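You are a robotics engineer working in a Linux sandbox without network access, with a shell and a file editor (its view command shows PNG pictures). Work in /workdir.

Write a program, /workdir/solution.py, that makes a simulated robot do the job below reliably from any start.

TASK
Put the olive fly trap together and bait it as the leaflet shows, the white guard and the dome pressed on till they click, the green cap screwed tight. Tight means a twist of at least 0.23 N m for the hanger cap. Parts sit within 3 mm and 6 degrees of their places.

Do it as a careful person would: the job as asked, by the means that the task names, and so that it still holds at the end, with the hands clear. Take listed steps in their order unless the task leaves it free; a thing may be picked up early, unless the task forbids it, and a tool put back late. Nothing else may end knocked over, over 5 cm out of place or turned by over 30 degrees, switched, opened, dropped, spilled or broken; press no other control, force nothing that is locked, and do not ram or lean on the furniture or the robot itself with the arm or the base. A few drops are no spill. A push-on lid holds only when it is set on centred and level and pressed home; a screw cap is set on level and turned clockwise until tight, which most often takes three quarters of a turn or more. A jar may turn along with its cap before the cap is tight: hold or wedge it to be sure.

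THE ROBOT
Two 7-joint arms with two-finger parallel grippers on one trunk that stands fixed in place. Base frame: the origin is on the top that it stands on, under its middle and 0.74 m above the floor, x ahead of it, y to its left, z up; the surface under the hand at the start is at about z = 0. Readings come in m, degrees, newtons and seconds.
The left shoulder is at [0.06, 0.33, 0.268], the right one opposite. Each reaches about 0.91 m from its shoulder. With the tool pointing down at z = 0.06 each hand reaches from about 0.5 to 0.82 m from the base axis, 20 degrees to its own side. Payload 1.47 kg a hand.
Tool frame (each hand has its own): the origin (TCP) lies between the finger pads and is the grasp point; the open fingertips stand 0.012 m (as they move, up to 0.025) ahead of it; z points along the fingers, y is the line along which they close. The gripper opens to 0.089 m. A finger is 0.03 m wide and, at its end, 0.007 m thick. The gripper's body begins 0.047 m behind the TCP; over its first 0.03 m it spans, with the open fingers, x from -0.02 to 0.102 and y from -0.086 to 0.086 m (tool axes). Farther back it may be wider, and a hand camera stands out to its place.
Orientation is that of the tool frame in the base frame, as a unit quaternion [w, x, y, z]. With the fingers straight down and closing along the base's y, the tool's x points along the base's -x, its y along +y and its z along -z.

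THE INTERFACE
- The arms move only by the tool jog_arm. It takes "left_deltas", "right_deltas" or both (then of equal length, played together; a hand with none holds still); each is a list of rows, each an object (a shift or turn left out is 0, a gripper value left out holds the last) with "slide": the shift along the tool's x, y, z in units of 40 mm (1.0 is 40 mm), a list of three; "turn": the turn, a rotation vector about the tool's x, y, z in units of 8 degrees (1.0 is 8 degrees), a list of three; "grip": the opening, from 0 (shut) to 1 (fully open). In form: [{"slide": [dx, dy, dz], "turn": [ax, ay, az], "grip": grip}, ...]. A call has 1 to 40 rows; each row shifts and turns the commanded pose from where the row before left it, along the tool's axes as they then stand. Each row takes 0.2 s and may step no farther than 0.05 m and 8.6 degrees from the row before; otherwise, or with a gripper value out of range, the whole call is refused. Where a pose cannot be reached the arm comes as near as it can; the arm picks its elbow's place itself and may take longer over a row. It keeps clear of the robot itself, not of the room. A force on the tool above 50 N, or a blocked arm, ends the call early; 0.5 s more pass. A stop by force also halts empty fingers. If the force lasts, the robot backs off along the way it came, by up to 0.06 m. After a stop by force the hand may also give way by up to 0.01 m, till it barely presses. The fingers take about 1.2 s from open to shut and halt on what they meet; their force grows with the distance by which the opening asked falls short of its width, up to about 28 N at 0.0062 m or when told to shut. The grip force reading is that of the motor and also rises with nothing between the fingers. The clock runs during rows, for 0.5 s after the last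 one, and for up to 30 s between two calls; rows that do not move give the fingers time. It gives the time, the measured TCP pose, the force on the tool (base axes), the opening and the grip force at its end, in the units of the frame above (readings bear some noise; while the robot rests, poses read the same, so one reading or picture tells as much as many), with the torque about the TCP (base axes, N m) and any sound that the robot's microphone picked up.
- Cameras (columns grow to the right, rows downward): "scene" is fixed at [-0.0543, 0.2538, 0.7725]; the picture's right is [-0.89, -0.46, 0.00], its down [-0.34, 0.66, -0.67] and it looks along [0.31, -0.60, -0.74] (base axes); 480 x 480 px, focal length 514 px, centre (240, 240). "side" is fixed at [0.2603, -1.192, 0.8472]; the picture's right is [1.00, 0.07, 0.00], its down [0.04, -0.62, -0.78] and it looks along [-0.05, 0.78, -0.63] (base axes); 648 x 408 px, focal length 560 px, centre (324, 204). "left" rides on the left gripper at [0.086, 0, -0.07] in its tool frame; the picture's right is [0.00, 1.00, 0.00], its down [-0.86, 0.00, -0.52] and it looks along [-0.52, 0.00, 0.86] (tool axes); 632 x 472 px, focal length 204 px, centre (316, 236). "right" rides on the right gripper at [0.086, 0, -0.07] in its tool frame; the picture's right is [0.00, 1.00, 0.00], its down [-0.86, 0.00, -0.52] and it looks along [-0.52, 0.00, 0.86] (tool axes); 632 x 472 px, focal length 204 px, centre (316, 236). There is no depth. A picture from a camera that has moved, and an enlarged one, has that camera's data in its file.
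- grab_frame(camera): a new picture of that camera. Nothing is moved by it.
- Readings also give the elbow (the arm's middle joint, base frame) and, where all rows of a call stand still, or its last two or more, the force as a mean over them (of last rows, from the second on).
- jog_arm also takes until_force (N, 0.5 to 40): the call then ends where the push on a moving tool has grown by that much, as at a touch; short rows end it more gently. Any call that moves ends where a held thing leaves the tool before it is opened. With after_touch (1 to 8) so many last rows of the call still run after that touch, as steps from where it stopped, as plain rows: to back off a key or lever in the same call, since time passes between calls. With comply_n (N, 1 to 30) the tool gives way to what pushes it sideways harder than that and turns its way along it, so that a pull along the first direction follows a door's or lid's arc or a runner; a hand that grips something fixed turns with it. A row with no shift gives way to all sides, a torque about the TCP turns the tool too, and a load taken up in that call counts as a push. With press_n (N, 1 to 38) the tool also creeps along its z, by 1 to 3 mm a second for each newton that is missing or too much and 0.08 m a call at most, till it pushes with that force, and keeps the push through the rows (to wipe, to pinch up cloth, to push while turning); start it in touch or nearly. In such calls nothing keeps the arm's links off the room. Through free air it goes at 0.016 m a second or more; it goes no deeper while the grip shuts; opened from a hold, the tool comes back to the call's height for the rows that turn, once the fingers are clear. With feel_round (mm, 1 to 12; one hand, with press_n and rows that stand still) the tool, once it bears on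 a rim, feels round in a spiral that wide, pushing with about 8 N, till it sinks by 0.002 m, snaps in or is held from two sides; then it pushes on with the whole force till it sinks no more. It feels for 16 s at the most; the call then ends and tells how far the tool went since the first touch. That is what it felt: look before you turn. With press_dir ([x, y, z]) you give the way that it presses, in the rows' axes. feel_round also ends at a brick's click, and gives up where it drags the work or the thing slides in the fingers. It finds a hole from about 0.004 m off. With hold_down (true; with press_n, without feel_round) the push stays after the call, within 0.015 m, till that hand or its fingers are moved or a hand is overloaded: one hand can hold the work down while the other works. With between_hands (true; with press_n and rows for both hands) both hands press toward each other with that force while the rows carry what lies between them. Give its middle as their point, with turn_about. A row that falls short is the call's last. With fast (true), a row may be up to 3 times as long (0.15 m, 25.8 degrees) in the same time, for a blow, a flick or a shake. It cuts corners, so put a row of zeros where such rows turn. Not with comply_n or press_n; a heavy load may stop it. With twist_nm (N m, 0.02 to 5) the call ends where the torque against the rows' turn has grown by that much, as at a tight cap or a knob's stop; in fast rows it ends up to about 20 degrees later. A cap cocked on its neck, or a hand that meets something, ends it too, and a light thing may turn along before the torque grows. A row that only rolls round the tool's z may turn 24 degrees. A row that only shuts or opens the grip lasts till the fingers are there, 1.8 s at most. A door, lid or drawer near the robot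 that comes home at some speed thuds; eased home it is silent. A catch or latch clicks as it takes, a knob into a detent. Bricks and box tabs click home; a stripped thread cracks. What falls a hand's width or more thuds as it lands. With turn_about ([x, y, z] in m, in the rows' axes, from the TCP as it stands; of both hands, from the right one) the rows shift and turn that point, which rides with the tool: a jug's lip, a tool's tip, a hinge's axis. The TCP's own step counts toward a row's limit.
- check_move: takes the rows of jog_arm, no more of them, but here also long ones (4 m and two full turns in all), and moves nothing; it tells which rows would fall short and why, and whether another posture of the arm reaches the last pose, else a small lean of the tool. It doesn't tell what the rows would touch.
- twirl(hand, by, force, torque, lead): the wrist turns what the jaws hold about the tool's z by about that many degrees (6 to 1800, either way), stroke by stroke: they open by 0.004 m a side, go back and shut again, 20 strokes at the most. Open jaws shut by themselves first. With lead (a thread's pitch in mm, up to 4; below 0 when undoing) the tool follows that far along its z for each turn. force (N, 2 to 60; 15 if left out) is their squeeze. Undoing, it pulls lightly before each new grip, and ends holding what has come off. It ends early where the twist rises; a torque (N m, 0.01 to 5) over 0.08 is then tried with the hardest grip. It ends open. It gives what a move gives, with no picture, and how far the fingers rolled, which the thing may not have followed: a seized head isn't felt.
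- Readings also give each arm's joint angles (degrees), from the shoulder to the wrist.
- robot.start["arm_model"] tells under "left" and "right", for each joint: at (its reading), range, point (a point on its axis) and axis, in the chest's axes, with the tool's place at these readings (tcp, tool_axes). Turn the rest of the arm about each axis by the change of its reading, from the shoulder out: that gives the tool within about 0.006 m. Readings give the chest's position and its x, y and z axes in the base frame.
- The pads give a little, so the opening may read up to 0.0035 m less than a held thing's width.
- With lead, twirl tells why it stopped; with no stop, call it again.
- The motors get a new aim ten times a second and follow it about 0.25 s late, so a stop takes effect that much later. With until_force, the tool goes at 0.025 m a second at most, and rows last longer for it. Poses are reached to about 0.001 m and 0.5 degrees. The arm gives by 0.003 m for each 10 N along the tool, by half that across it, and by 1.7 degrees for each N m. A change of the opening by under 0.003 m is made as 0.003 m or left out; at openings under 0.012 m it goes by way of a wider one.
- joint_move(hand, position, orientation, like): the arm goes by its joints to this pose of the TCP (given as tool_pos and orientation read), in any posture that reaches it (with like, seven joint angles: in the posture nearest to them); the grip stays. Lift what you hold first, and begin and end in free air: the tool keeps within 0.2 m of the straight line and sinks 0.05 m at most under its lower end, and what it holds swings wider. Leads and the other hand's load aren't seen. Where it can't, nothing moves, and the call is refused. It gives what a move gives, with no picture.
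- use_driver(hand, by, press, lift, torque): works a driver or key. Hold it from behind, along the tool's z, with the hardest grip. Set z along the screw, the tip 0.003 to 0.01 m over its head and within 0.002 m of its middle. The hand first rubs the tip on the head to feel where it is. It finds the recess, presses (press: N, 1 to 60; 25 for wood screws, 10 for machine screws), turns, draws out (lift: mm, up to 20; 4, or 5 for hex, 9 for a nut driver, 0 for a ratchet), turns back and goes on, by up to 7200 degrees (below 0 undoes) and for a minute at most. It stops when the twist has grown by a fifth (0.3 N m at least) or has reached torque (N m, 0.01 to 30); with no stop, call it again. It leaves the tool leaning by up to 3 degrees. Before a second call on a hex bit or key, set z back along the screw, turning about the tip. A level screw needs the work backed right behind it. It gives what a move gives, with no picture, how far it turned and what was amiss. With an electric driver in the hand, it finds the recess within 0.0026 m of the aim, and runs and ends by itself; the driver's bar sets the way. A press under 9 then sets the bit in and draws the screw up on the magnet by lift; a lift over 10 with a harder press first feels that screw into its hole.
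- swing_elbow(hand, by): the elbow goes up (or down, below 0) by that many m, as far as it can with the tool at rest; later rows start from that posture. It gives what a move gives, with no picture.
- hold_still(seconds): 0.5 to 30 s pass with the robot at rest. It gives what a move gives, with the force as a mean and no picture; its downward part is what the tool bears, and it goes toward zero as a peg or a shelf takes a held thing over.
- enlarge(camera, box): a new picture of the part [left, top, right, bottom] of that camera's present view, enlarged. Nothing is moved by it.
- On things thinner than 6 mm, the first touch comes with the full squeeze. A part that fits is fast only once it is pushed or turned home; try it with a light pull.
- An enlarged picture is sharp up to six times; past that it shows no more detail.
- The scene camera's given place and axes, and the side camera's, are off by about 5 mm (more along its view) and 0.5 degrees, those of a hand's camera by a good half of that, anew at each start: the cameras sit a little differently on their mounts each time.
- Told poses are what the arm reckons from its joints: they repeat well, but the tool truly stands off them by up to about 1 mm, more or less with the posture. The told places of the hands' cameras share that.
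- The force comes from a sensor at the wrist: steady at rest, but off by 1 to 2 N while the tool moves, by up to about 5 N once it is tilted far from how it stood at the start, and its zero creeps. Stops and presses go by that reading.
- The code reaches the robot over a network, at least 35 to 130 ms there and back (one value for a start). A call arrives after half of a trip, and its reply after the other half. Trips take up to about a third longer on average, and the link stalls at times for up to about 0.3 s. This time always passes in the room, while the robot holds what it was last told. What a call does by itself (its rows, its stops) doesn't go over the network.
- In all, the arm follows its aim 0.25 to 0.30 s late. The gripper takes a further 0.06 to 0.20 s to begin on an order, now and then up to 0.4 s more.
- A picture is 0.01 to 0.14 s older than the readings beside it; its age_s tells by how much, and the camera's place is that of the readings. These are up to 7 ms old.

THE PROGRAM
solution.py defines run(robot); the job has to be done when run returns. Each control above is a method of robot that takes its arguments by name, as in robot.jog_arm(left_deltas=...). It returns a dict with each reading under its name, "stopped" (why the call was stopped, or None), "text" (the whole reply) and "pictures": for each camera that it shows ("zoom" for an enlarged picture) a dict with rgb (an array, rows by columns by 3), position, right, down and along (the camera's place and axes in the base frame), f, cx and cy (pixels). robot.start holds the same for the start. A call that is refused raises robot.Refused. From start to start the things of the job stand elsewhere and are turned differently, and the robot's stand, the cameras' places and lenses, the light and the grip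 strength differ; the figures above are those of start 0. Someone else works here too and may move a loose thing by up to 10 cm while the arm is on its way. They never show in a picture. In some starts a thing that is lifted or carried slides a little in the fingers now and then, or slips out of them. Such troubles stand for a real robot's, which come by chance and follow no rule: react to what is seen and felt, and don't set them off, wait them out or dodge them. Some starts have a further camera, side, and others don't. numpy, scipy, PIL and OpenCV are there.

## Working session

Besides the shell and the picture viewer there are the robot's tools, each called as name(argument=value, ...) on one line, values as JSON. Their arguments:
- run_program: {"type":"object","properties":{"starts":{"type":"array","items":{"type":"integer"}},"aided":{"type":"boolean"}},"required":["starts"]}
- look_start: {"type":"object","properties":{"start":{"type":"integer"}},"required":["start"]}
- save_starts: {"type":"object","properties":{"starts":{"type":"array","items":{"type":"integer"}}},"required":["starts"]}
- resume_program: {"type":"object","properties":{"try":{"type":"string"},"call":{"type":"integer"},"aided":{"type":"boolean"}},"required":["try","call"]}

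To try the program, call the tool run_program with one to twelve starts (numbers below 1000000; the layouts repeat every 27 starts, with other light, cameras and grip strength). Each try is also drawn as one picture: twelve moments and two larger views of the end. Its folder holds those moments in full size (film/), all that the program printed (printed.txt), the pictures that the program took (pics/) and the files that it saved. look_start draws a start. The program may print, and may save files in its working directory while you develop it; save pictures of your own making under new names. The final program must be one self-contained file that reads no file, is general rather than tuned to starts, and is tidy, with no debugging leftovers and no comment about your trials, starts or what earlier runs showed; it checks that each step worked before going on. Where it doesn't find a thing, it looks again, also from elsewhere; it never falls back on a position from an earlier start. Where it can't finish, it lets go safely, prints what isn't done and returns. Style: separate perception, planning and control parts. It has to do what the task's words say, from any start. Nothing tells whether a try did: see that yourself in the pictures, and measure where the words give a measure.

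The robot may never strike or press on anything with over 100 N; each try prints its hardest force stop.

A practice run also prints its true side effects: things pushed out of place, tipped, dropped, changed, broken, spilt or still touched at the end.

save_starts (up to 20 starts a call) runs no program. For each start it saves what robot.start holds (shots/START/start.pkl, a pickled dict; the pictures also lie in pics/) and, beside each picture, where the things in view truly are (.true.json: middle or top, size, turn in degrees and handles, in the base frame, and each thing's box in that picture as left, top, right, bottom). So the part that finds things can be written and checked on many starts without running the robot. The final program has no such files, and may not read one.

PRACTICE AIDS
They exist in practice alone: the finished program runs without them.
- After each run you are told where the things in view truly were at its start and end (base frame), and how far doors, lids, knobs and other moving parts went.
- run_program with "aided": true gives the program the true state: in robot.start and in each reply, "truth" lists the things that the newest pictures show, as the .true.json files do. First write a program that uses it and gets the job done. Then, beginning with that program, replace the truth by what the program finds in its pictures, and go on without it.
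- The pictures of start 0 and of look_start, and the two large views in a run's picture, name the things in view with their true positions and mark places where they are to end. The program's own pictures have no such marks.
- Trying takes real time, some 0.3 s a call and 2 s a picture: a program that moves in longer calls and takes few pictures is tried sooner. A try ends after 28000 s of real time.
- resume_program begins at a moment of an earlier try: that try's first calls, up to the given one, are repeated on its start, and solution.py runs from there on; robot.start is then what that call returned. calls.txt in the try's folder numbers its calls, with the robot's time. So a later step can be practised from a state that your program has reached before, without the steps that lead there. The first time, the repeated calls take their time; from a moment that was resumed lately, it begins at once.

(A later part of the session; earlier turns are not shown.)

```bash
cd /workdir && cmp solution.py sol_057.py && echo same && wc -l solution.py && python3 -m py_compile solution.py && grep -n "open(\|truth\|pickle\|imwrite\|\.save(" solution.py | head -20; sed -n 1,60p solution.py
```

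```text
same
2272 solution.py
1726:    def open(self, hand, opening):
1973:            self.control.open(hand, FULL_OPENING)
2070:        control.open(hand, grasp.opening)
2089:            control.open(hand, max(grasp.opening, control.opening(hand) + 0.008))
2102:        self.control.open(self.hand, load.width + spare)
2207:        self.control.open(self.hand, 0.065)
2226:        self.control.open(hand, opening)
2244:            self.control.open(hand, width + 0.012)
"""Puts the olive fly trap together: tablets, bee guard, dome, lure cage, scent lure, hanger cap.

Parts of this file: geometry (what the things and the robot look like), perception (where
things are), planning (how to get there), control (moving and feeling), and the job itself.
Lengths are in metres and angles in degrees unless a name says otherwise.
"""
from collections import namedtuple
from itertools import product

import cv2
import numpy as np
from scipy import ndimage
from scipy.spatial.transform import Rotation

# ======================================================================================
# Geometry
# ======================================================================================

HANDS = ("left", "right")
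UP = np.array([0.0, 0.0, 1.0])
FULL_OPENING, PALM_DEPTH = 0.089, 0.047
HAND_CAMERA = np.array([0.086, 0.0, -0.07])


class Setback(Exception):
    """Something did not go as planned; the step can be tried again."""


class Trouble(Exception):
    """A step cannot be done."""


def unit(v):
    v = np.asarray(v, float)
    return v / np.maximum(np.linalg.norm(v, axis=-1, keepdims=True), 1e-12)


def turn(axis, degrees):
    return Rotation.from_rotvec(unit(axis) * np.radians(degrees)).as_matrix()


def angle_between(a, b):
    return float(np.degrees(np.arccos(np.clip(unit(a) @ unit(b), -1.0, 1.0))))


def wrap(degrees, period=360.0):
    return (degrees + period / 2) % period - period / 2


def heading(v):
    return float(np.degrees(np.arctan2(v[1], v[0])))


def level_direction(degrees):
    return np.array([np.cos(np.radians(degrees)), np.sin(np.radians(degrees)), 0.0])


def tilted(bearing, tilt):
    """The direction that leans from straight up toward a bearing."""
    return np.cos(np.radians(tilt)) * UP + np.sin(np.radians(tilt)) * level_direction(bearing)
```

run_program(starts=[1011,1012,1013,1014,1016,1017,1018,1019,1020,1021,1022,1023], aided=false)

```text
start 1011: the program ran to its end; ended at 629 s after 514 calls; force stops 0; side effects: none; picture: runs/058_start1011/film.png
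truly, at the start (base frame, m): fly trap base middle [0.272, 0.183, 0.021], turned -87.0 degrees; bait tablet middle [0.222, 0.355, 0.01], turned -116.0 degrees; bait tablet middle [0.415, 0.128, 0.01], turned -156.0 degrees; lure cage middle [0.38, 0.277, 0.024], turned 7.0 degrees; scent lure middle [0.367, 0.35, 0.026], turned 84.0 degrees; bee guard middle [0.162, 0.192, 0.007], turned 117.0 degrees; trap dome middle [0.174, -0.043, 0.054], turned 140.0 degrees; hanger cap middle [0.18, -0.205, 0.025], turned 178.0 degrees; fly trap leaflet middle [0.548, 0.104, 0.133], turned -88.0 degrees; left harvest box middle [0.59, 0.54, 0.038], turned -92.0 degrees
truly, at the end (base frame, m): fly trap base middle [0.29, 0.2, 0.021], turned -150.0 degrees; bait tablet middle [0.325, 0.221, 0.014], turned 154.0 degrees; bait tablet middle [0.255, 0.18, 0.014], turned 88.0 degrees; lure cage middle [0.29, 0.2, 0.128], turned -105.0 degrees; scent lure middle [0.289, 0.202, 0.134], turned 129.0 degrees; bee guard middle [0.29, 0.2, 0.04], turned 72.0 degrees; trap dome middle [0.29, 0.2, 0.084], turned -32.0 degrees; hanger cap middle [0.29, 0.2, 0.158], turned -86.0 degrees
scent lure: it slipped out of the fingers
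The cap took a twist of 0.44 N m.
The trap is put together and baited.

start 1012: the program ran to its end; ended at 489 s after 362 calls; force stops 0; side effects: none; picture: runs/058_start1012/film.png
truly, at the start (base frame, m): fly trap base middle [0.234, -0.216, 0.021], turned -147.0 degrees; bait tablet middle [0.197, -0.049, 0.01], turned -108.0 degrees; bait tablet middle [0.323, -0.338, 0.01], turned 170.0 degrees; lure cage middle [0.376, -0.135, 0.024], turned 165.0 degrees; scent lure middle [0.29, -0.099, 0.026], turned -32.0 degrees; bee guard middle [0.279, 0.036, 0.007], turned 17.0 degrees; trap dome middle [0.164, -0.469, 0.054], turned -177.0 degrees; hanger cap middle [0.293, -0.415, 0.025], turned -85.0 degrees; fly trap leaflet middle [0.59, -0.217, 0.133], turned -96.0 degrees; left harvest box middle [0.59, 0.24, 0.038], turned -92.0 degrees; right harvest box middle [0.59, -0.64, 0.038], turned -88.0 degrees
truly, at the end (base frame, m): fly trap base middle [0.341, -0.258, 0.021], turned 132.0 degrees; bait tablet middle [0.369, -0.288, 0.014], turned 98.0 degrees; bait tablet middle [0.314, -0.228, 0.014], turned -150.0 degrees; lure cage middle [0.341, -0.258, 0.128], turned 79.0 degrees; scent lure middle [0.341, -0.258, 0.134], turned -72.0 degrees; bee guard middle [0.341, -0.258, 0.04], turned -34.0 degrees; trap dome middle [0.341, -0.258, 0.084], turned -155.0 degrees; hanger cap middle [0.341, -0.258, 0.159], turned 29.0 degrees
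tablet: it slipped out of the fingers
tablet: it is not where it was
tablet: things are not where they were
dome: it slipped out of the fingers
The cap took a twist of 0.46 N m.
The trap is put together and baited.

start 1013: the program ran to its end; ended at 456 s after 327 calls; force stops 0; side effects: none; picture: runs/058_start1013/film.png
truly, at the start (base frame, m): fly trap base middle [0.341, -0.122, 0.021], turned 60.0 degrees; bait tablet middle [0.227, -0.203, 0.01], turned 15.0 degrees; bait tablet middle [0.19, 0.146, 0.01], turned -10.0 degrees; lure cage middle [0.122, -0.086, 0.024], turned -5.0 degrees; scent lure middle [0.226, -0.053, 0.026], turned 34.0 degrees; bee guard middle [0.354, 0.127, 0.007], turned 40.0 degrees; trap dome middle [0.326, -0.333, 0.054], turned -173.0 degrees; hanger cap middle [0.262, -0.54, 0.025], turned -106.0 degrees; fly trap leaflet middle [0.566, -0.132, 0.133], turned -90.0 degrees; left harvest box middle [0.54, 0.29, 0.038], turned -92.0 degrees
truly, at the end (base frame, m): fly trap base middle [0.356, -0.118, 0.021], turned 0.0 degrees; bait tablet middle [0.395, -0.118, 0.014], turned -166.0 degrees; bait tablet middle [0.315, -0.118, 0.014], turned -26.0 degrees; lure cage middle [0.355, -0.118, 0.128], turned -127.0 degrees; scent lure middle [0.354, -0.119, 0.134], turned -24.0 degrees; bee guard middle [0.356, -0.118, 0.04], turned 114.0 degrees; trap dome middle [0.356, -0.118, 0.084], turned 97.0 degrees; hanger cap middle [0.356, -0.118, 0.158], turned 104.0 degrees
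bee guard: it slipped out of the fingers
hanger cap: it is not where it was
hanger cap: things are not where they were
The cap took a twist of 0.47 N m.
The trap is put together and baited.

start 1014: the program ran to its end; ended at 710 s after 542 calls; force stops 0; side effects: none; picture: runs/058_start1014/film.png
truly, at the start (base frame, m): fly trap base middle [0.269, -0.264, 0.021], turned -87.0 degrees; bait tablet middle [0.259, -0.102, 0.01], turned -160.0 degrees; bait tablet middle [0.157, -0.153, 0.01], turned 31.0 degrees; lure cage middle [0.387, -0.145, 0.024], turned -26.0 degrees; scent lure middle [0.085, 0.01, 0.026], turned 105.0 degrees; bee guard middle [0.147, -0.241, 0.007], turned -49.0 degrees; trap dome middle [0.26, -0.445, 0.054], turned -111.0 degrees; hanger cap middle [0.092, -0.54, 0.025], turned 125.0 degrees; fly trap leaflet middle [0.577, -0.247, 0.133], turned -92.0 degrees; right harvest box middle [0.59, -0.69, 0.038], turned -88.0 degrees; left harvest box middle [0.59, 0.19, 0.038], turned -92.0 degrees
truly, at the end (base frame, m): fly trap base middle [0.326, 0.164, 0.021], turned -176.0 degrees; bait tablet middle [0.366, 0.167, 0.014], turned 20.0 degrees; bait tablet middle [0.286, 0.16, 0.014], turned 14.0 degrees; lure cage middle [0.326, 0.163, 0.128], turned 88.0 degrees; scent lure middle [0.325, 0.163, 0.134], turned -58.0 degrees; bee guard middle [0.326, 0.164, 0.04], turned 178.0 degrees; trap dome middle [0.326, 0.164, 0.084], turned 126.0 degrees; hanger cap middle [0.326, 0.164, 0.159], turned -100.0 degrees; filter head middle [0.32, 0.753, 0.015], turned 0.0 degrees; drain plate middle [0.15, 0.839, 0.006], turned 0.0 degrees; feed plate middle [0.33, 0.839, 0.006], turned 0.0 degrees
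tablet: it is not where it was
tablet: it is not where it was
tablet: things are not where they were
bee guard: it slipped out of the fingers
bee guard: it slipped out of the fingers
lure cage: it slipped out of the fingers
The cap took a twist of 0.48 N m.
The trap is put together and baited.

start 1016: the program ran to its end; ended at 468 s after 337 calls; force stops 0; side effects: none; picture: runs/058_start1016/film.png
truly, at the start (base frame, m): fly trap base middle [0.231, -0.282, 0.021], turned 161.0 degrees; bait tablet middle [0.298, -0.162, 0.01], turned 70.0 degrees; bait tablet middle [0.145, 0.013, 0.01], turned 37.0 degrees; lure cage middle [0.099, -0.128, 0.024], turned -153.0 degrees; scent lure middle [0.356, -0.165, 0.026], turned 176.0 degrees; bee guard middle [0.216, 0.023, 0.007], turned 122.0 degrees; trap dome middle [0.067, -0.502, 0.054], turned -130.0 degrees; hanger cap middle [0.305, -0.527, 0.025], turned 167.0 degrees; fly trap leaflet middle [0.527, -0.23, 0.133], turned -88.0 degrees; left harvest box middle [0.54, 0.19, 0.038], turned -92.0 degrees; right harvest box middle [0.54, -0.69, 0.038], turned -88.0 degrees
truly, at the end (base frame, m): fly trap base middle [0.292, 0.204, 0.021], turned 93.0 degrees; bait tablet middle [0.294, 0.165, 0.014], turned -16.0 degrees; bait tablet middle [0.289, 0.245, 0.014], turned -95.0 degrees; lure cage middle [0.291, 0.204, 0.128], turned 94.0 degrees; scent lure middle [0.291, 0.204, 0.134], turned 143.0 degrees; bee guard middle [0.292, 0.204, 0.04], turned -49.0 degrees; trap dome middle [0.292, 0.204, 0.084], turned -152.0 degrees; hanger cap middle [0.292, 0.204, 0.158], turned 135.0 degrees; drain plate middle [0.1, 0.839, 0.006], turned 0.0 degrees
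The cap took a twist of 0.43 N m.
The trap is put together and baited.

start 1017: the program ran to its end; ended at 470 s after 357 calls; force stops 0; side effects: none; picture: runs/058_start1017/film.png
truly, at the start (base frame, m): fly trap base middle [0.181, -0.042, 0.021], turned 86.0 degrees; bait tablet middle [0.078, -0.058, 0.01], turned 119.0 degrees; bait tablet middle [0.154, 0.201, 0.01], turned -170.0 degrees; lure cage middle [0.231, 0.123, 0.024], turned -147.0 degrees; scent lure middle [0.389, 0.154, 0.026], turned -106.0 degrees; bee guard middle [0.371, -0.039, 0.007], turned 136.0 degrees; trap dome middle [0.344, -0.164, 0.054], turned 5.0 degrees; hanger cap middle [0.197, -0.229, 0.025], turned -111.0 degrees; fly trap leaflet middle [0.581, 0.028, 0.133], turned -90.0 degrees
truly, at the end (base frame, m): fly trap base middle [0.182, -0.057, 0.021], turned 46.0 degrees; bait tablet middle [0.156, -0.086, 0.014], turned 150.0 degrees; bait tablet middle [0.211, -0.027, 0.014], turned 117.0 degrees; lure cage middle [0.183, -0.057, 0.128], turned 112.0 degrees; scent lure middle [0.184, -0.058, 0.134], turned -120.0 degrees; bee guard middle [0.182, -0.057, 0.04], turned 96.0 degrees; trap dome middle [0.182, -0.057, 0.084], turned -49.0 degrees; hanger cap middle [0.182, -0.057, 0.158], turned -23.0 degrees
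The cap took a twist of 0.50 N m.
The trap is put together and baited.

start 1018: the program ran to its end; ended at 590 s after 463 calls; force stops 0; side effects: none; picture: runs/058_start1018/film.png
truly, at the start (base frame, m): fly trap base middle [0.097, -0.181, 0.021], turned 30.0 degrees; bait tablet middle [0.098, -0.411, 0.01], turned -89.0 degrees; bait tablet middle [0.262, -0.017, 0.01], turned 29.0 degrees; lure cage middle [0.351, -0.162, 0.024], turned 16.0 degrees; scent lure middle [0.106, 0.115, 0.026], turned 49.0 degrees; bee guard middle [0.305, -0.244, 0.007], turned -14.0 degrees; trap dome middle [0.233, -0.389, 0.054], turned -94.0 degrees; hanger cap middle [0.306, -0.534, 0.025], turned -96.0 degrees; fly trap leaflet middle [0.543, -0.191, 0.133], turned -96.0 degrees; left harvest box middle [0.54, 0.24, 0.038], turned -92.0 degrees
truly, at the end (base frame, m): fly trap base middle [0.263, 0.138, 0.021], turned -18.0 degrees; bait tablet middle [0.224, 0.15, 0.014], turned 2.0 degrees; bait tablet middle [0.302, 0.126, 0.014], turned -83.0 degrees; lure cage middle [0.264, 0.139, 0.128], turned -6.0 degrees; scent lure middle [0.264, 0.14, 0.134], turned -2.0 degrees; bee guard middle [0.263, 0.138, 0.04], turned -21.0 degrees; trap dome middle [0.263, 0.138, 0.084], turned -131.0 degrees; hanger cap middle [0.263, 0.138, 0.158], turned 74.0 degrees; filter head middle [0.27, 0.803, 0.015], turned 0.0 degrees; drain plate middle [0.1, 0.889, 0.006], turned 0.0 degrees; feed plate middle [0.28, 0.889, 0.006], turned 0.0 degrees
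tablet: it slipped out of the fingers
tablet: it slipped out of the fingers
tablet: it slipped out of the fingers
tablet: it is not where it was
tablet: things are not where they were
The cap took a twist of 0.43 N m.
The trap is put together and baited.

start 1019: the program ran to its end; ended at 554 s after 436 calls; force stops 0; side effects: none; picture: runs/058_start1019/film.png
truly, at the start (base frame, m): fly trap base middle [0.258, 0.141, 0.021], turned -42.0 degrees; bait tablet middle [0.389, 0.295, 0.01], turned 109.0 degrees; bait tablet middle [0.274, 0.466, 0.01], turned -139.0 degrees; lure cage middle [0.127, 0.26, 0.024], turned 111.0 degrees; scent lure middle [0.396, 0.167, 0.026], turned 70.0 degrees; bee guard middle [0.253, 0.293, 0.007], turned -176.0 degrees; trap dome middle [0.163, -0.054, 0.054], turned -100.0 degrees; hanger cap middle [0.318, -0.192, 0.025], turned 75.0 degrees; right harvest box middle [0.59, -0.34, 0.038], turned -88.0 degrees; left harvest box middle [0.59, 0.54, 0.038], turned -92.0 degrees; fly trap leaflet middle [0.527, 0.077, 0.133], turned -88.0 degrees
truly, at the end (base frame, m): fly trap base middle [0.265, 0.136, 0.021], turned -92.0 degrees; bait tablet middle [0.265, 0.096, 0.014], turned 3.0 degrees; bait tablet middle [0.267, 0.177, 0.014], turned 99.0 degrees; lure cage middle [0.265, 0.137, 0.128], turned 143.0 degrees; scent lure middle [0.266, 0.138, 0.134], turned -71.0 degrees; bee guard middle [0.265, 0.136, 0.04], turned 63.0 degrees; trap dome middle [0.265, 0.136, 0.084], turned 111.0 degrees; hanger cap middle [0.265, 0.136, 0.158], turned 178.0 degrees
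dome: it slipped out of the fingers
hanger cap: it slipped out of the fingers
The cap took a twist of 0.48 N m.
The trap is put together and baited.

start 1020: the program ran to its end; ended at 453 s after 376 calls; force stops 0; side effects: none; picture: runs/058_start1020/film.png
truly, at the start (base frame, m): fly trap base middle [0.148, 0.1, 0.021], turned -161.0 degrees; bait tablet middle [0.211, -0.032, 0.01], turned -5.0 degrees; bait tablet middle [0.333, 0.328, 0.01], turned -162.0 degrees; lure cage middle [0.294, 0.237, 0.024], turned -79.0 degrees; scent lure middle [0.353, -0.053, 0.026], turned -131.0 degrees; bee guard middle [0.29, 0.062, 0.007], turned -111.0 degrees; trap dome middle [0.229, -0.146, 0.054], turned 84.0 degrees; hanger cap middle [0.391, -0.244, 0.025], turned 179.0 degrees; fly trap leaflet middle [0.559, -0.018, 0.133], turned -87.0 degrees; left harvest box middle [0.59, 0.44, 0.038], turned -92.0 degrees
truly, at the end (base frame, m): fly trap base middle [0.151, 0.092, 0.021], turned 146.0 degrees; bait tablet middle [0.118, 0.115, 0.014], turned -100.0 degrees; bait tablet middle [0.185, 0.07, 0.014], turned 176.0 degrees; lure cage middle [0.152, 0.093, 0.128], turned -101.0 degrees; scent lure middle [0.152, 0.094, 0.134], turned 120.0 degrees; bee guard middle [0.151, 0.092, 0.04], turned -149.0 degrees; trap dome middle [0.151, 0.092, 0.084], turned 45.0 degrees; hanger cap middle [0.151, 0.092, 0.158], turned 71.0 degrees
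The cap took a twist of 0.42 N m.
The trap is put together and baited.

start 1021: the program ran to its end; ended at 538 s after 398 calls; force stops 0; side effects: none; picture: runs/058_start1021/film.png
truly, at the start (base frame, m): fly trap base middle [0.299, -0.153, 0.021], turned 92.0 degrees; bait tablet middle [0.349, -0.271, 0.01], turned -122.0 degrees; bait tablet middle [0.234, -0.029, 0.01], turned -110.0 degrees; lure cage middle [0.407, -0.237, 0.024], turned -179.0 degrees; scent lure middle [0.156, -0.008, 0.026], turned -33.0 degrees; bee guard middle [0.15, -0.097, 0.007], turned 71.0 degrees; trap dome middle [0.212, -0.41, 0.054], turned 120.0 degrees; hanger cap middle [0.153, -0.232, 0.025], turned -107.0 degrees; fly trap leaflet middle [0.555, -0.2, 0.133], turned -86.0 degrees; right harvest box middle [0.59, -0.64, 0.038], turned -88.0 degrees; left harvest box middle [0.59, 0.24, 0.038], turned -92.0 degrees
truly, at the end (base frame, m): fly trap base middle [0.313, -0.149, 0.021], turned 11.0 degrees; bait tablet middle [0.273, -0.157, 0.014], turned 70.0 degrees; bait tablet middle [0.352, -0.141, 0.014], turned 137.0 degrees; lure cage middle [0.313, -0.149, 0.128], turned 112.0 degrees; scent lure middle [0.313, -0.148, 0.134], turned -163.0 degrees; bee guard middle [0.313, -0.149, 0.04], turned 65.0 degrees; trap dome middle [0.313, -0.149, 0.084], turned 54.0 degrees; hanger cap middle [0.313, -0.149, 0.159], turned 136.0 degrees; drain plate middle [0.15, 0.889, 0.006], turned 0.0 degrees
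tablet: it slipped out of the fingers
tablet: it slipped out of the fingers
hanger cap: things are not where they were
The cap took a twist of 0.41 N m.
The trap is put together and baited.

start 1022: the program ran to its end; ended at 556 s after 428 calls; force stops 0; side effects: none; picture: runs/058_start1022/film.png
truly, at the start (base frame, m): fly trap base middle [0.304, -0.126, 0.021], turned -10.0 degrees; bait tablet middle [0.172, -0.352, 0.01], turned -63.0 degrees; bait tablet middle [0.409, -0.079, 0.01], turned 159.0 degrees; lure cage middle [0.329, -0.28, 0.024], turned -70.0 degrees; scent lure middle [0.165, -0.086, 0.026], turned -112.0 degrees; bee guard middle [0.108, 0.02, 0.007], turned -20.0 degrees; trap dome middle [0.33, -0.454, 0.054], turned 2.0 degrees; hanger cap middle [0.255, -0.298, 0.025], turned 110.0 degrees; fly trap leaflet middle [0.553, -0.275, 0.133], turned -87.0 degrees; left harvest box middle [0.59, 0.19, 0.038], turned -92.0 degrees
truly, at the end (base frame, m): fly trap base middle [0.279, -0.193, 0.021], turned -116.0 degrees; bait tablet middle [0.296, -0.157, 0.014], turned -117.0 degrees; bait tablet middle [0.261, -0.23, 0.014], turned 12.0 degrees; lure cage middle [0.279, -0.194, 0.128], turned 150.0 degrees; scent lure middle [0.279, -0.195, 0.134], turned 49.0 degrees; bee guard middle [0.279, -0.193, 0.04], turned 173.0 degrees; trap dome middle [0.279, -0.193, 0.084], turned -134.0 degrees; hanger cap middle [0.279, -0.193, 0.159], turned -109.0 degrees; filter head middle [0.32, 0.753, 0.015], turned 0.0 degrees; drain plate middle [0.15, 0.839, 0.006], turned 0.0 degrees; feed plate middle [0.33, 0.839, 0.006], turned 0.0 degrees
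tablet: the trap is not where it was
The cap took a twist of 0.44 N m.
The trap is put together and baited.

start 1023: the program ran to its end; ended at 457 s after 344 calls; force stops 0; side effects: none; picture: runs/058_start1023/film.png
truly, at the start (base frame, m): fly trap base middle [0.258, 0.094, 0.021], turned 79.0 degrees; bait tablet middle [0.394, 0.407, 0.01], turned -57.0 degrees; bait tablet middle [0.327, 0.307, 0.01], turned -60.0 degrees; lure cage middle [0.096, 0.092, 0.024], turned 4.0 degrees; scent lure middle [0.175, 0.259, 0.026], turned 177.0 degrees; bee guard middle [0.392, 0.005, 0.007], turned -70.0 degrees; trap dome middle [0.171, -0.096, 0.054], turned 119.0 degrees; hanger cap middle [0.321, -0.099, 0.025], turned 177.0 degrees; fly trap leaflet middle [0.595, 0.112, 0.133], turned -93.0 degrees; left harvest box middle [0.59, 0.54, 0.038], turned -92.0 degrees; right harvest box middle [0.59, -0.34, 0.038], turned -88.0 degrees
truly, at the end (base frame, m): fly trap base middle [0.271, 0.085, 0.021], turned -31.0 degrees; bait tablet middle [0.236, 0.105, 0.014], turned 151.0 degrees; bait tablet middle [0.306, 0.065, 0.014], turned 137.0 degrees; lure cage middle [0.271, 0.084, 0.128], turned -150.0 degrees; scent lure middle [0.271, 0.084, 0.134], turned 52.0 degrees; bee guard middle [0.271, 0.085, 0.04], turned -114.0 degrees; trap dome middle [0.271, 0.085, 0.084], turned -5.0 degrees; hanger cap middle [0.271, 0.085, 0.159], turned -141.0 degrees
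bee guard: the fingers met something
bee guard: things are not where they were
The cap took a twist of 0.46 N m.
The trap is put together and baited.
```

View /workdir/runs/058_start1023/film.png

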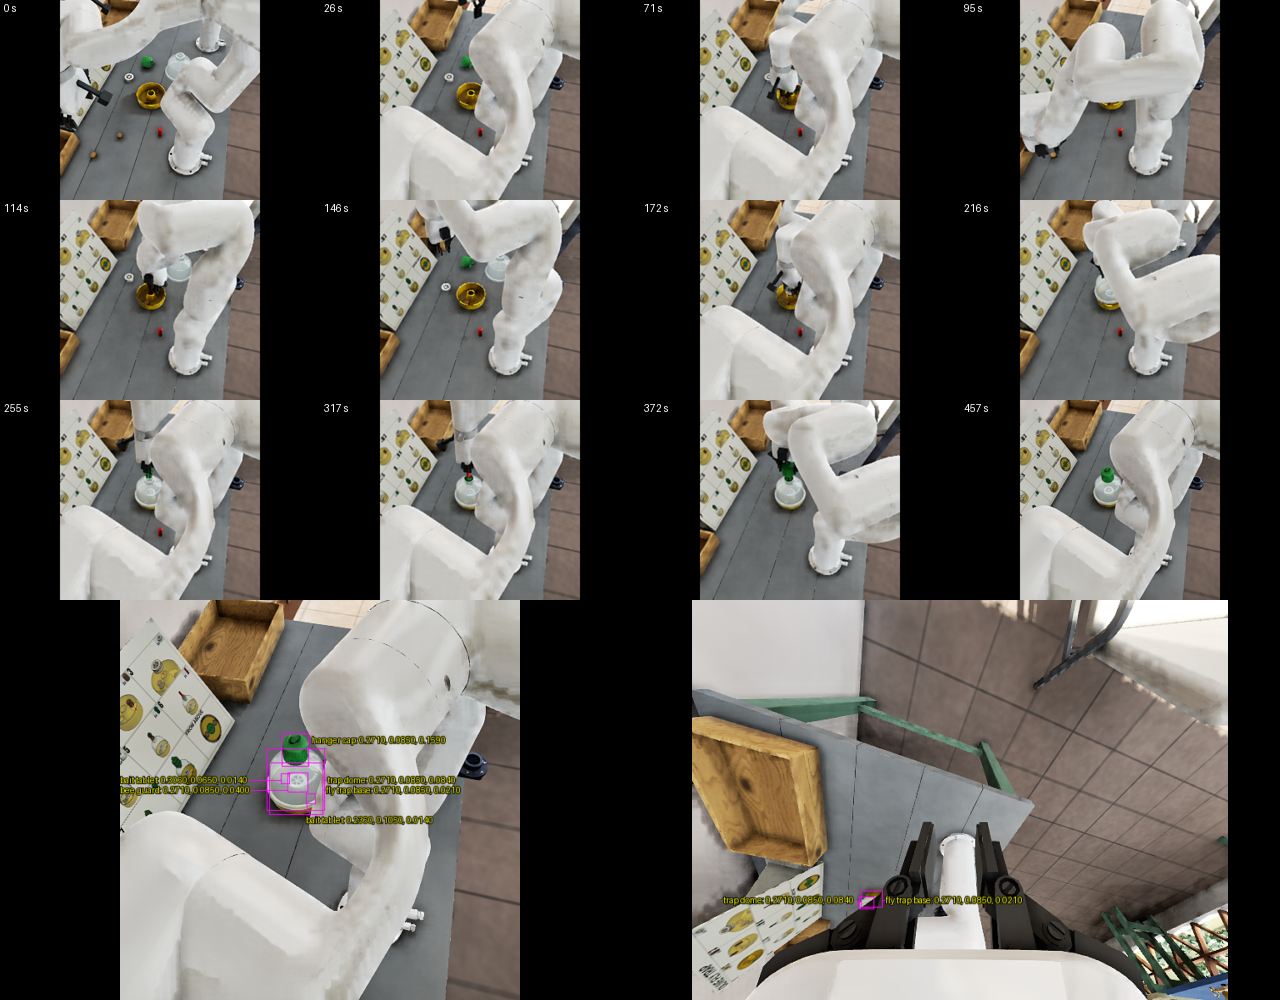

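```bash
cd /workdir && grep -n "the fingers met something" -B14 -A6 solution.py | sed -n 1,70p; cat runs/058_start1023/printed.txt; grep -n -i "touch\|stopped\|thud" runs/058_start1023/calls.txt | cut -c1-260 | head -30; echo; for d in runs/058_*; do echo $d slips=$(grep -c "slipped" $d/printed.txt) thuds=$(grep -ci thud $d/calls.txt) clicks=$(grep -ci click $d/calls.txt); done; cmp solution.py sol_057.py && echo same
```

```text
2068-        """Comes up to a thing, looking again on the way, and grips it."""
2069-        hand, control, was = self.hand, self.control, thing.frame
2070-        control.open(hand, grasp.opening)
2071-        control.follow(hand, path)
2072-        if self.eyes.glance(hand):
2073-            raise Setback("things are not where they were")
2074-        self.step.tried.append((thing, grasp))
2075-        clear = max(0.035, (thing.middle[2] + thing.shape.top / 2 + 0.04 - grasp.tool[2, 3]) / grasp.way_out[2])
2076-        entry, hover = (shifted(grasp.tool, length * grasp.way_out) for length in (APPROACH, min(clear, APPROACH)))
2077-        control.follow(hand, [follow_thing(tool, was, thing) for tool in (entry, hover)])
2078-        if self.eyes.watch(hand, thing):
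2079-            raise Setback("it is not where it was")
2080-        control.follow(hand, [follow_thing(shifted(hover, -0.005 * grasp.way_out), was, thing)])
2081-        if control.feel_down(hand, follow_thing(grasp.tool, was, thing), stride=0.004):
2082:            raise Setback("the fingers met something")
2083-        self.eyes.refine(hand, thing)
2084-        goal = follow_thing(grasp.tool, was, thing)
2085-        if np.linalg.norm(goal[:3, 3] - self.tool[:3, 3]) > 0.0008:
2086-            control.follow(hand, [goal])
2087-        width_varies = thing.shape is BASE or thing.shape is TABLET and thing.tilt > 20
2088-        if not control.shut(hand, grasp.width, 0.008 if width_varies else 0.003):
bee guard: the fingers met something
bee guard: things are not where they were
The cap took a twist of 0.46 N m.
The trap is put together and baited.

runs/058_start1011 slips=1 thuds=0 clicks=0
runs/058_start1012 slips=2 thuds=0 clicks=0
runs/058_start1013 slips=1 thuds=0 clicks=0
runs/058_start1014 slips=3 thuds=0 clicks=0
runs/058_start1016 slips=0 thuds=0 clicks=0
runs/058_start1017 slips=0 thuds=0 clicks=0
runs/058_start1018 slips=3 thuds=0 clicks=0
runs/058_start1019 slips=2 thuds=0 clicks=0
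runs/058_start1020 slips=0 thuds=0 clicks=0
runs/058_start1021 slips=2 thuds=0 clicks=0
runs/058_start1022 slips=0 thuds=0 clicks=0
runs/058_start1023 slips=0 thuds=0 clicks=0
same
```

```bash
cd /workdir && cat runs/057_*/printed.txt runs/058_*/printed.txt | sort | uniq -c | sort -rn; echo; for d in runs/057_* runs/058_*; do echo "$d: $(grep -v 'The cap\|The trap' $d/printed.txt | tr '\n' '|')"; done
```

```text
     24 The trap is put together and baited.
      7 tablet: it slipped out of the fingers
      6 tablet: it is not where it was
      4 dome: it slipped out of the fingers
      4 The cap took a twist of 0.47 N m.
      3 tablet: things are not where they were
      3 hanger cap: things are not where they were
      3 bee guard: it slipped out of the fingers
      3 The cap took a twist of 0.51 N m.
      3 The cap took a twist of 0.44 N m.
      2 dome: it is not where it was
      2 bee guard: it is not where it was
      2 The cap took a twist of 0.49 N m.
      2 The cap took a twist of 0.48 N m.
      2 The cap took a twist of 0.46 N m.
      2 The cap took a twist of 0.45 N m.
      2 The cap took a twist of 0.43 N m.
      2 The cap took a twist of 0.42 N m.
      1 tablet: the trap is not where it was
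      1 scent lure: it slipped out of the fingers
      1 lure cage: it slipped out of the fingers
      1 hanger cap: it slipped out of the fingers
      1 hanger cap: it is not where it was
      1 dome: things are not where they were
      1 bee guard: things are not where they were
      1 bee guard: the fingers met something
      1 The cap took a twist of 0.50 N m.
      1 The cap took a twist of 0.41 N m.

runs/057_start1000: bee guard: it is not where it was|bee guard: it is not where it was|
runs/057_start1001: tablet: it slipped out of the fingers|
runs/057_start1002: dome: it slipped out of the fingers|
runs/057_start1003: dome: it is not where it was|dome: it slipped out of the fingers|
runs/057_start1004: 
runs/057_start1005: tablet: it is not where it was|hanger cap: things are not where they were|
runs/057_start1006: 
runs/057_start1007: 
runs/057_start1008: dome: it is not where it was|dome: things are not where they were|
runs/057_start1009: tablet: it is not where it was|
runs/057_start1010: 
runs/057_start1015: 
runs/058_start1011: scent lure: it slipped out of the fingers|
runs/058_start1012: tablet: it slipped out of the fingers|tablet: it is not where it was|tablet: things are not where they were|dome: it slipped out of the fingers|
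runs/058_start1013: bee guard: it slipped out of the fingers|hanger cap: it is not where it was|hanger cap: things are not where they were|
runs/058_start1014: tablet: it is not where it was|tablet: it is not where it was|tablet: things are not where they were|bee guard: it slipped out of the fingers|bee guard: it slipped out of the fingers|lure cage: it slipped out of the fingers|
runs/058_start1016: 
runs/058_start1017: 
runs/058_start1018: tablet: it slipped out of the fingers|tablet: it slipped out of the fingers|tablet: it slipped out of the fingers|tablet: it is not where it was|tablet: things are not where they were|
runs/058_start1019: dome: it slipped out of the fingers|hanger cap: it slipped out of the fingers|
runs/058_start1020: 
runs/058_start1021: tablet: it slipped out of the fingers|tablet: it slipped out of the fingers|hanger cap: things are not where they were|
runs/058_start1022: tablet: the trap is not where it was|
runs/058_start1023: bee guard: the fingers met something|bee guard: things are not where they were|
```

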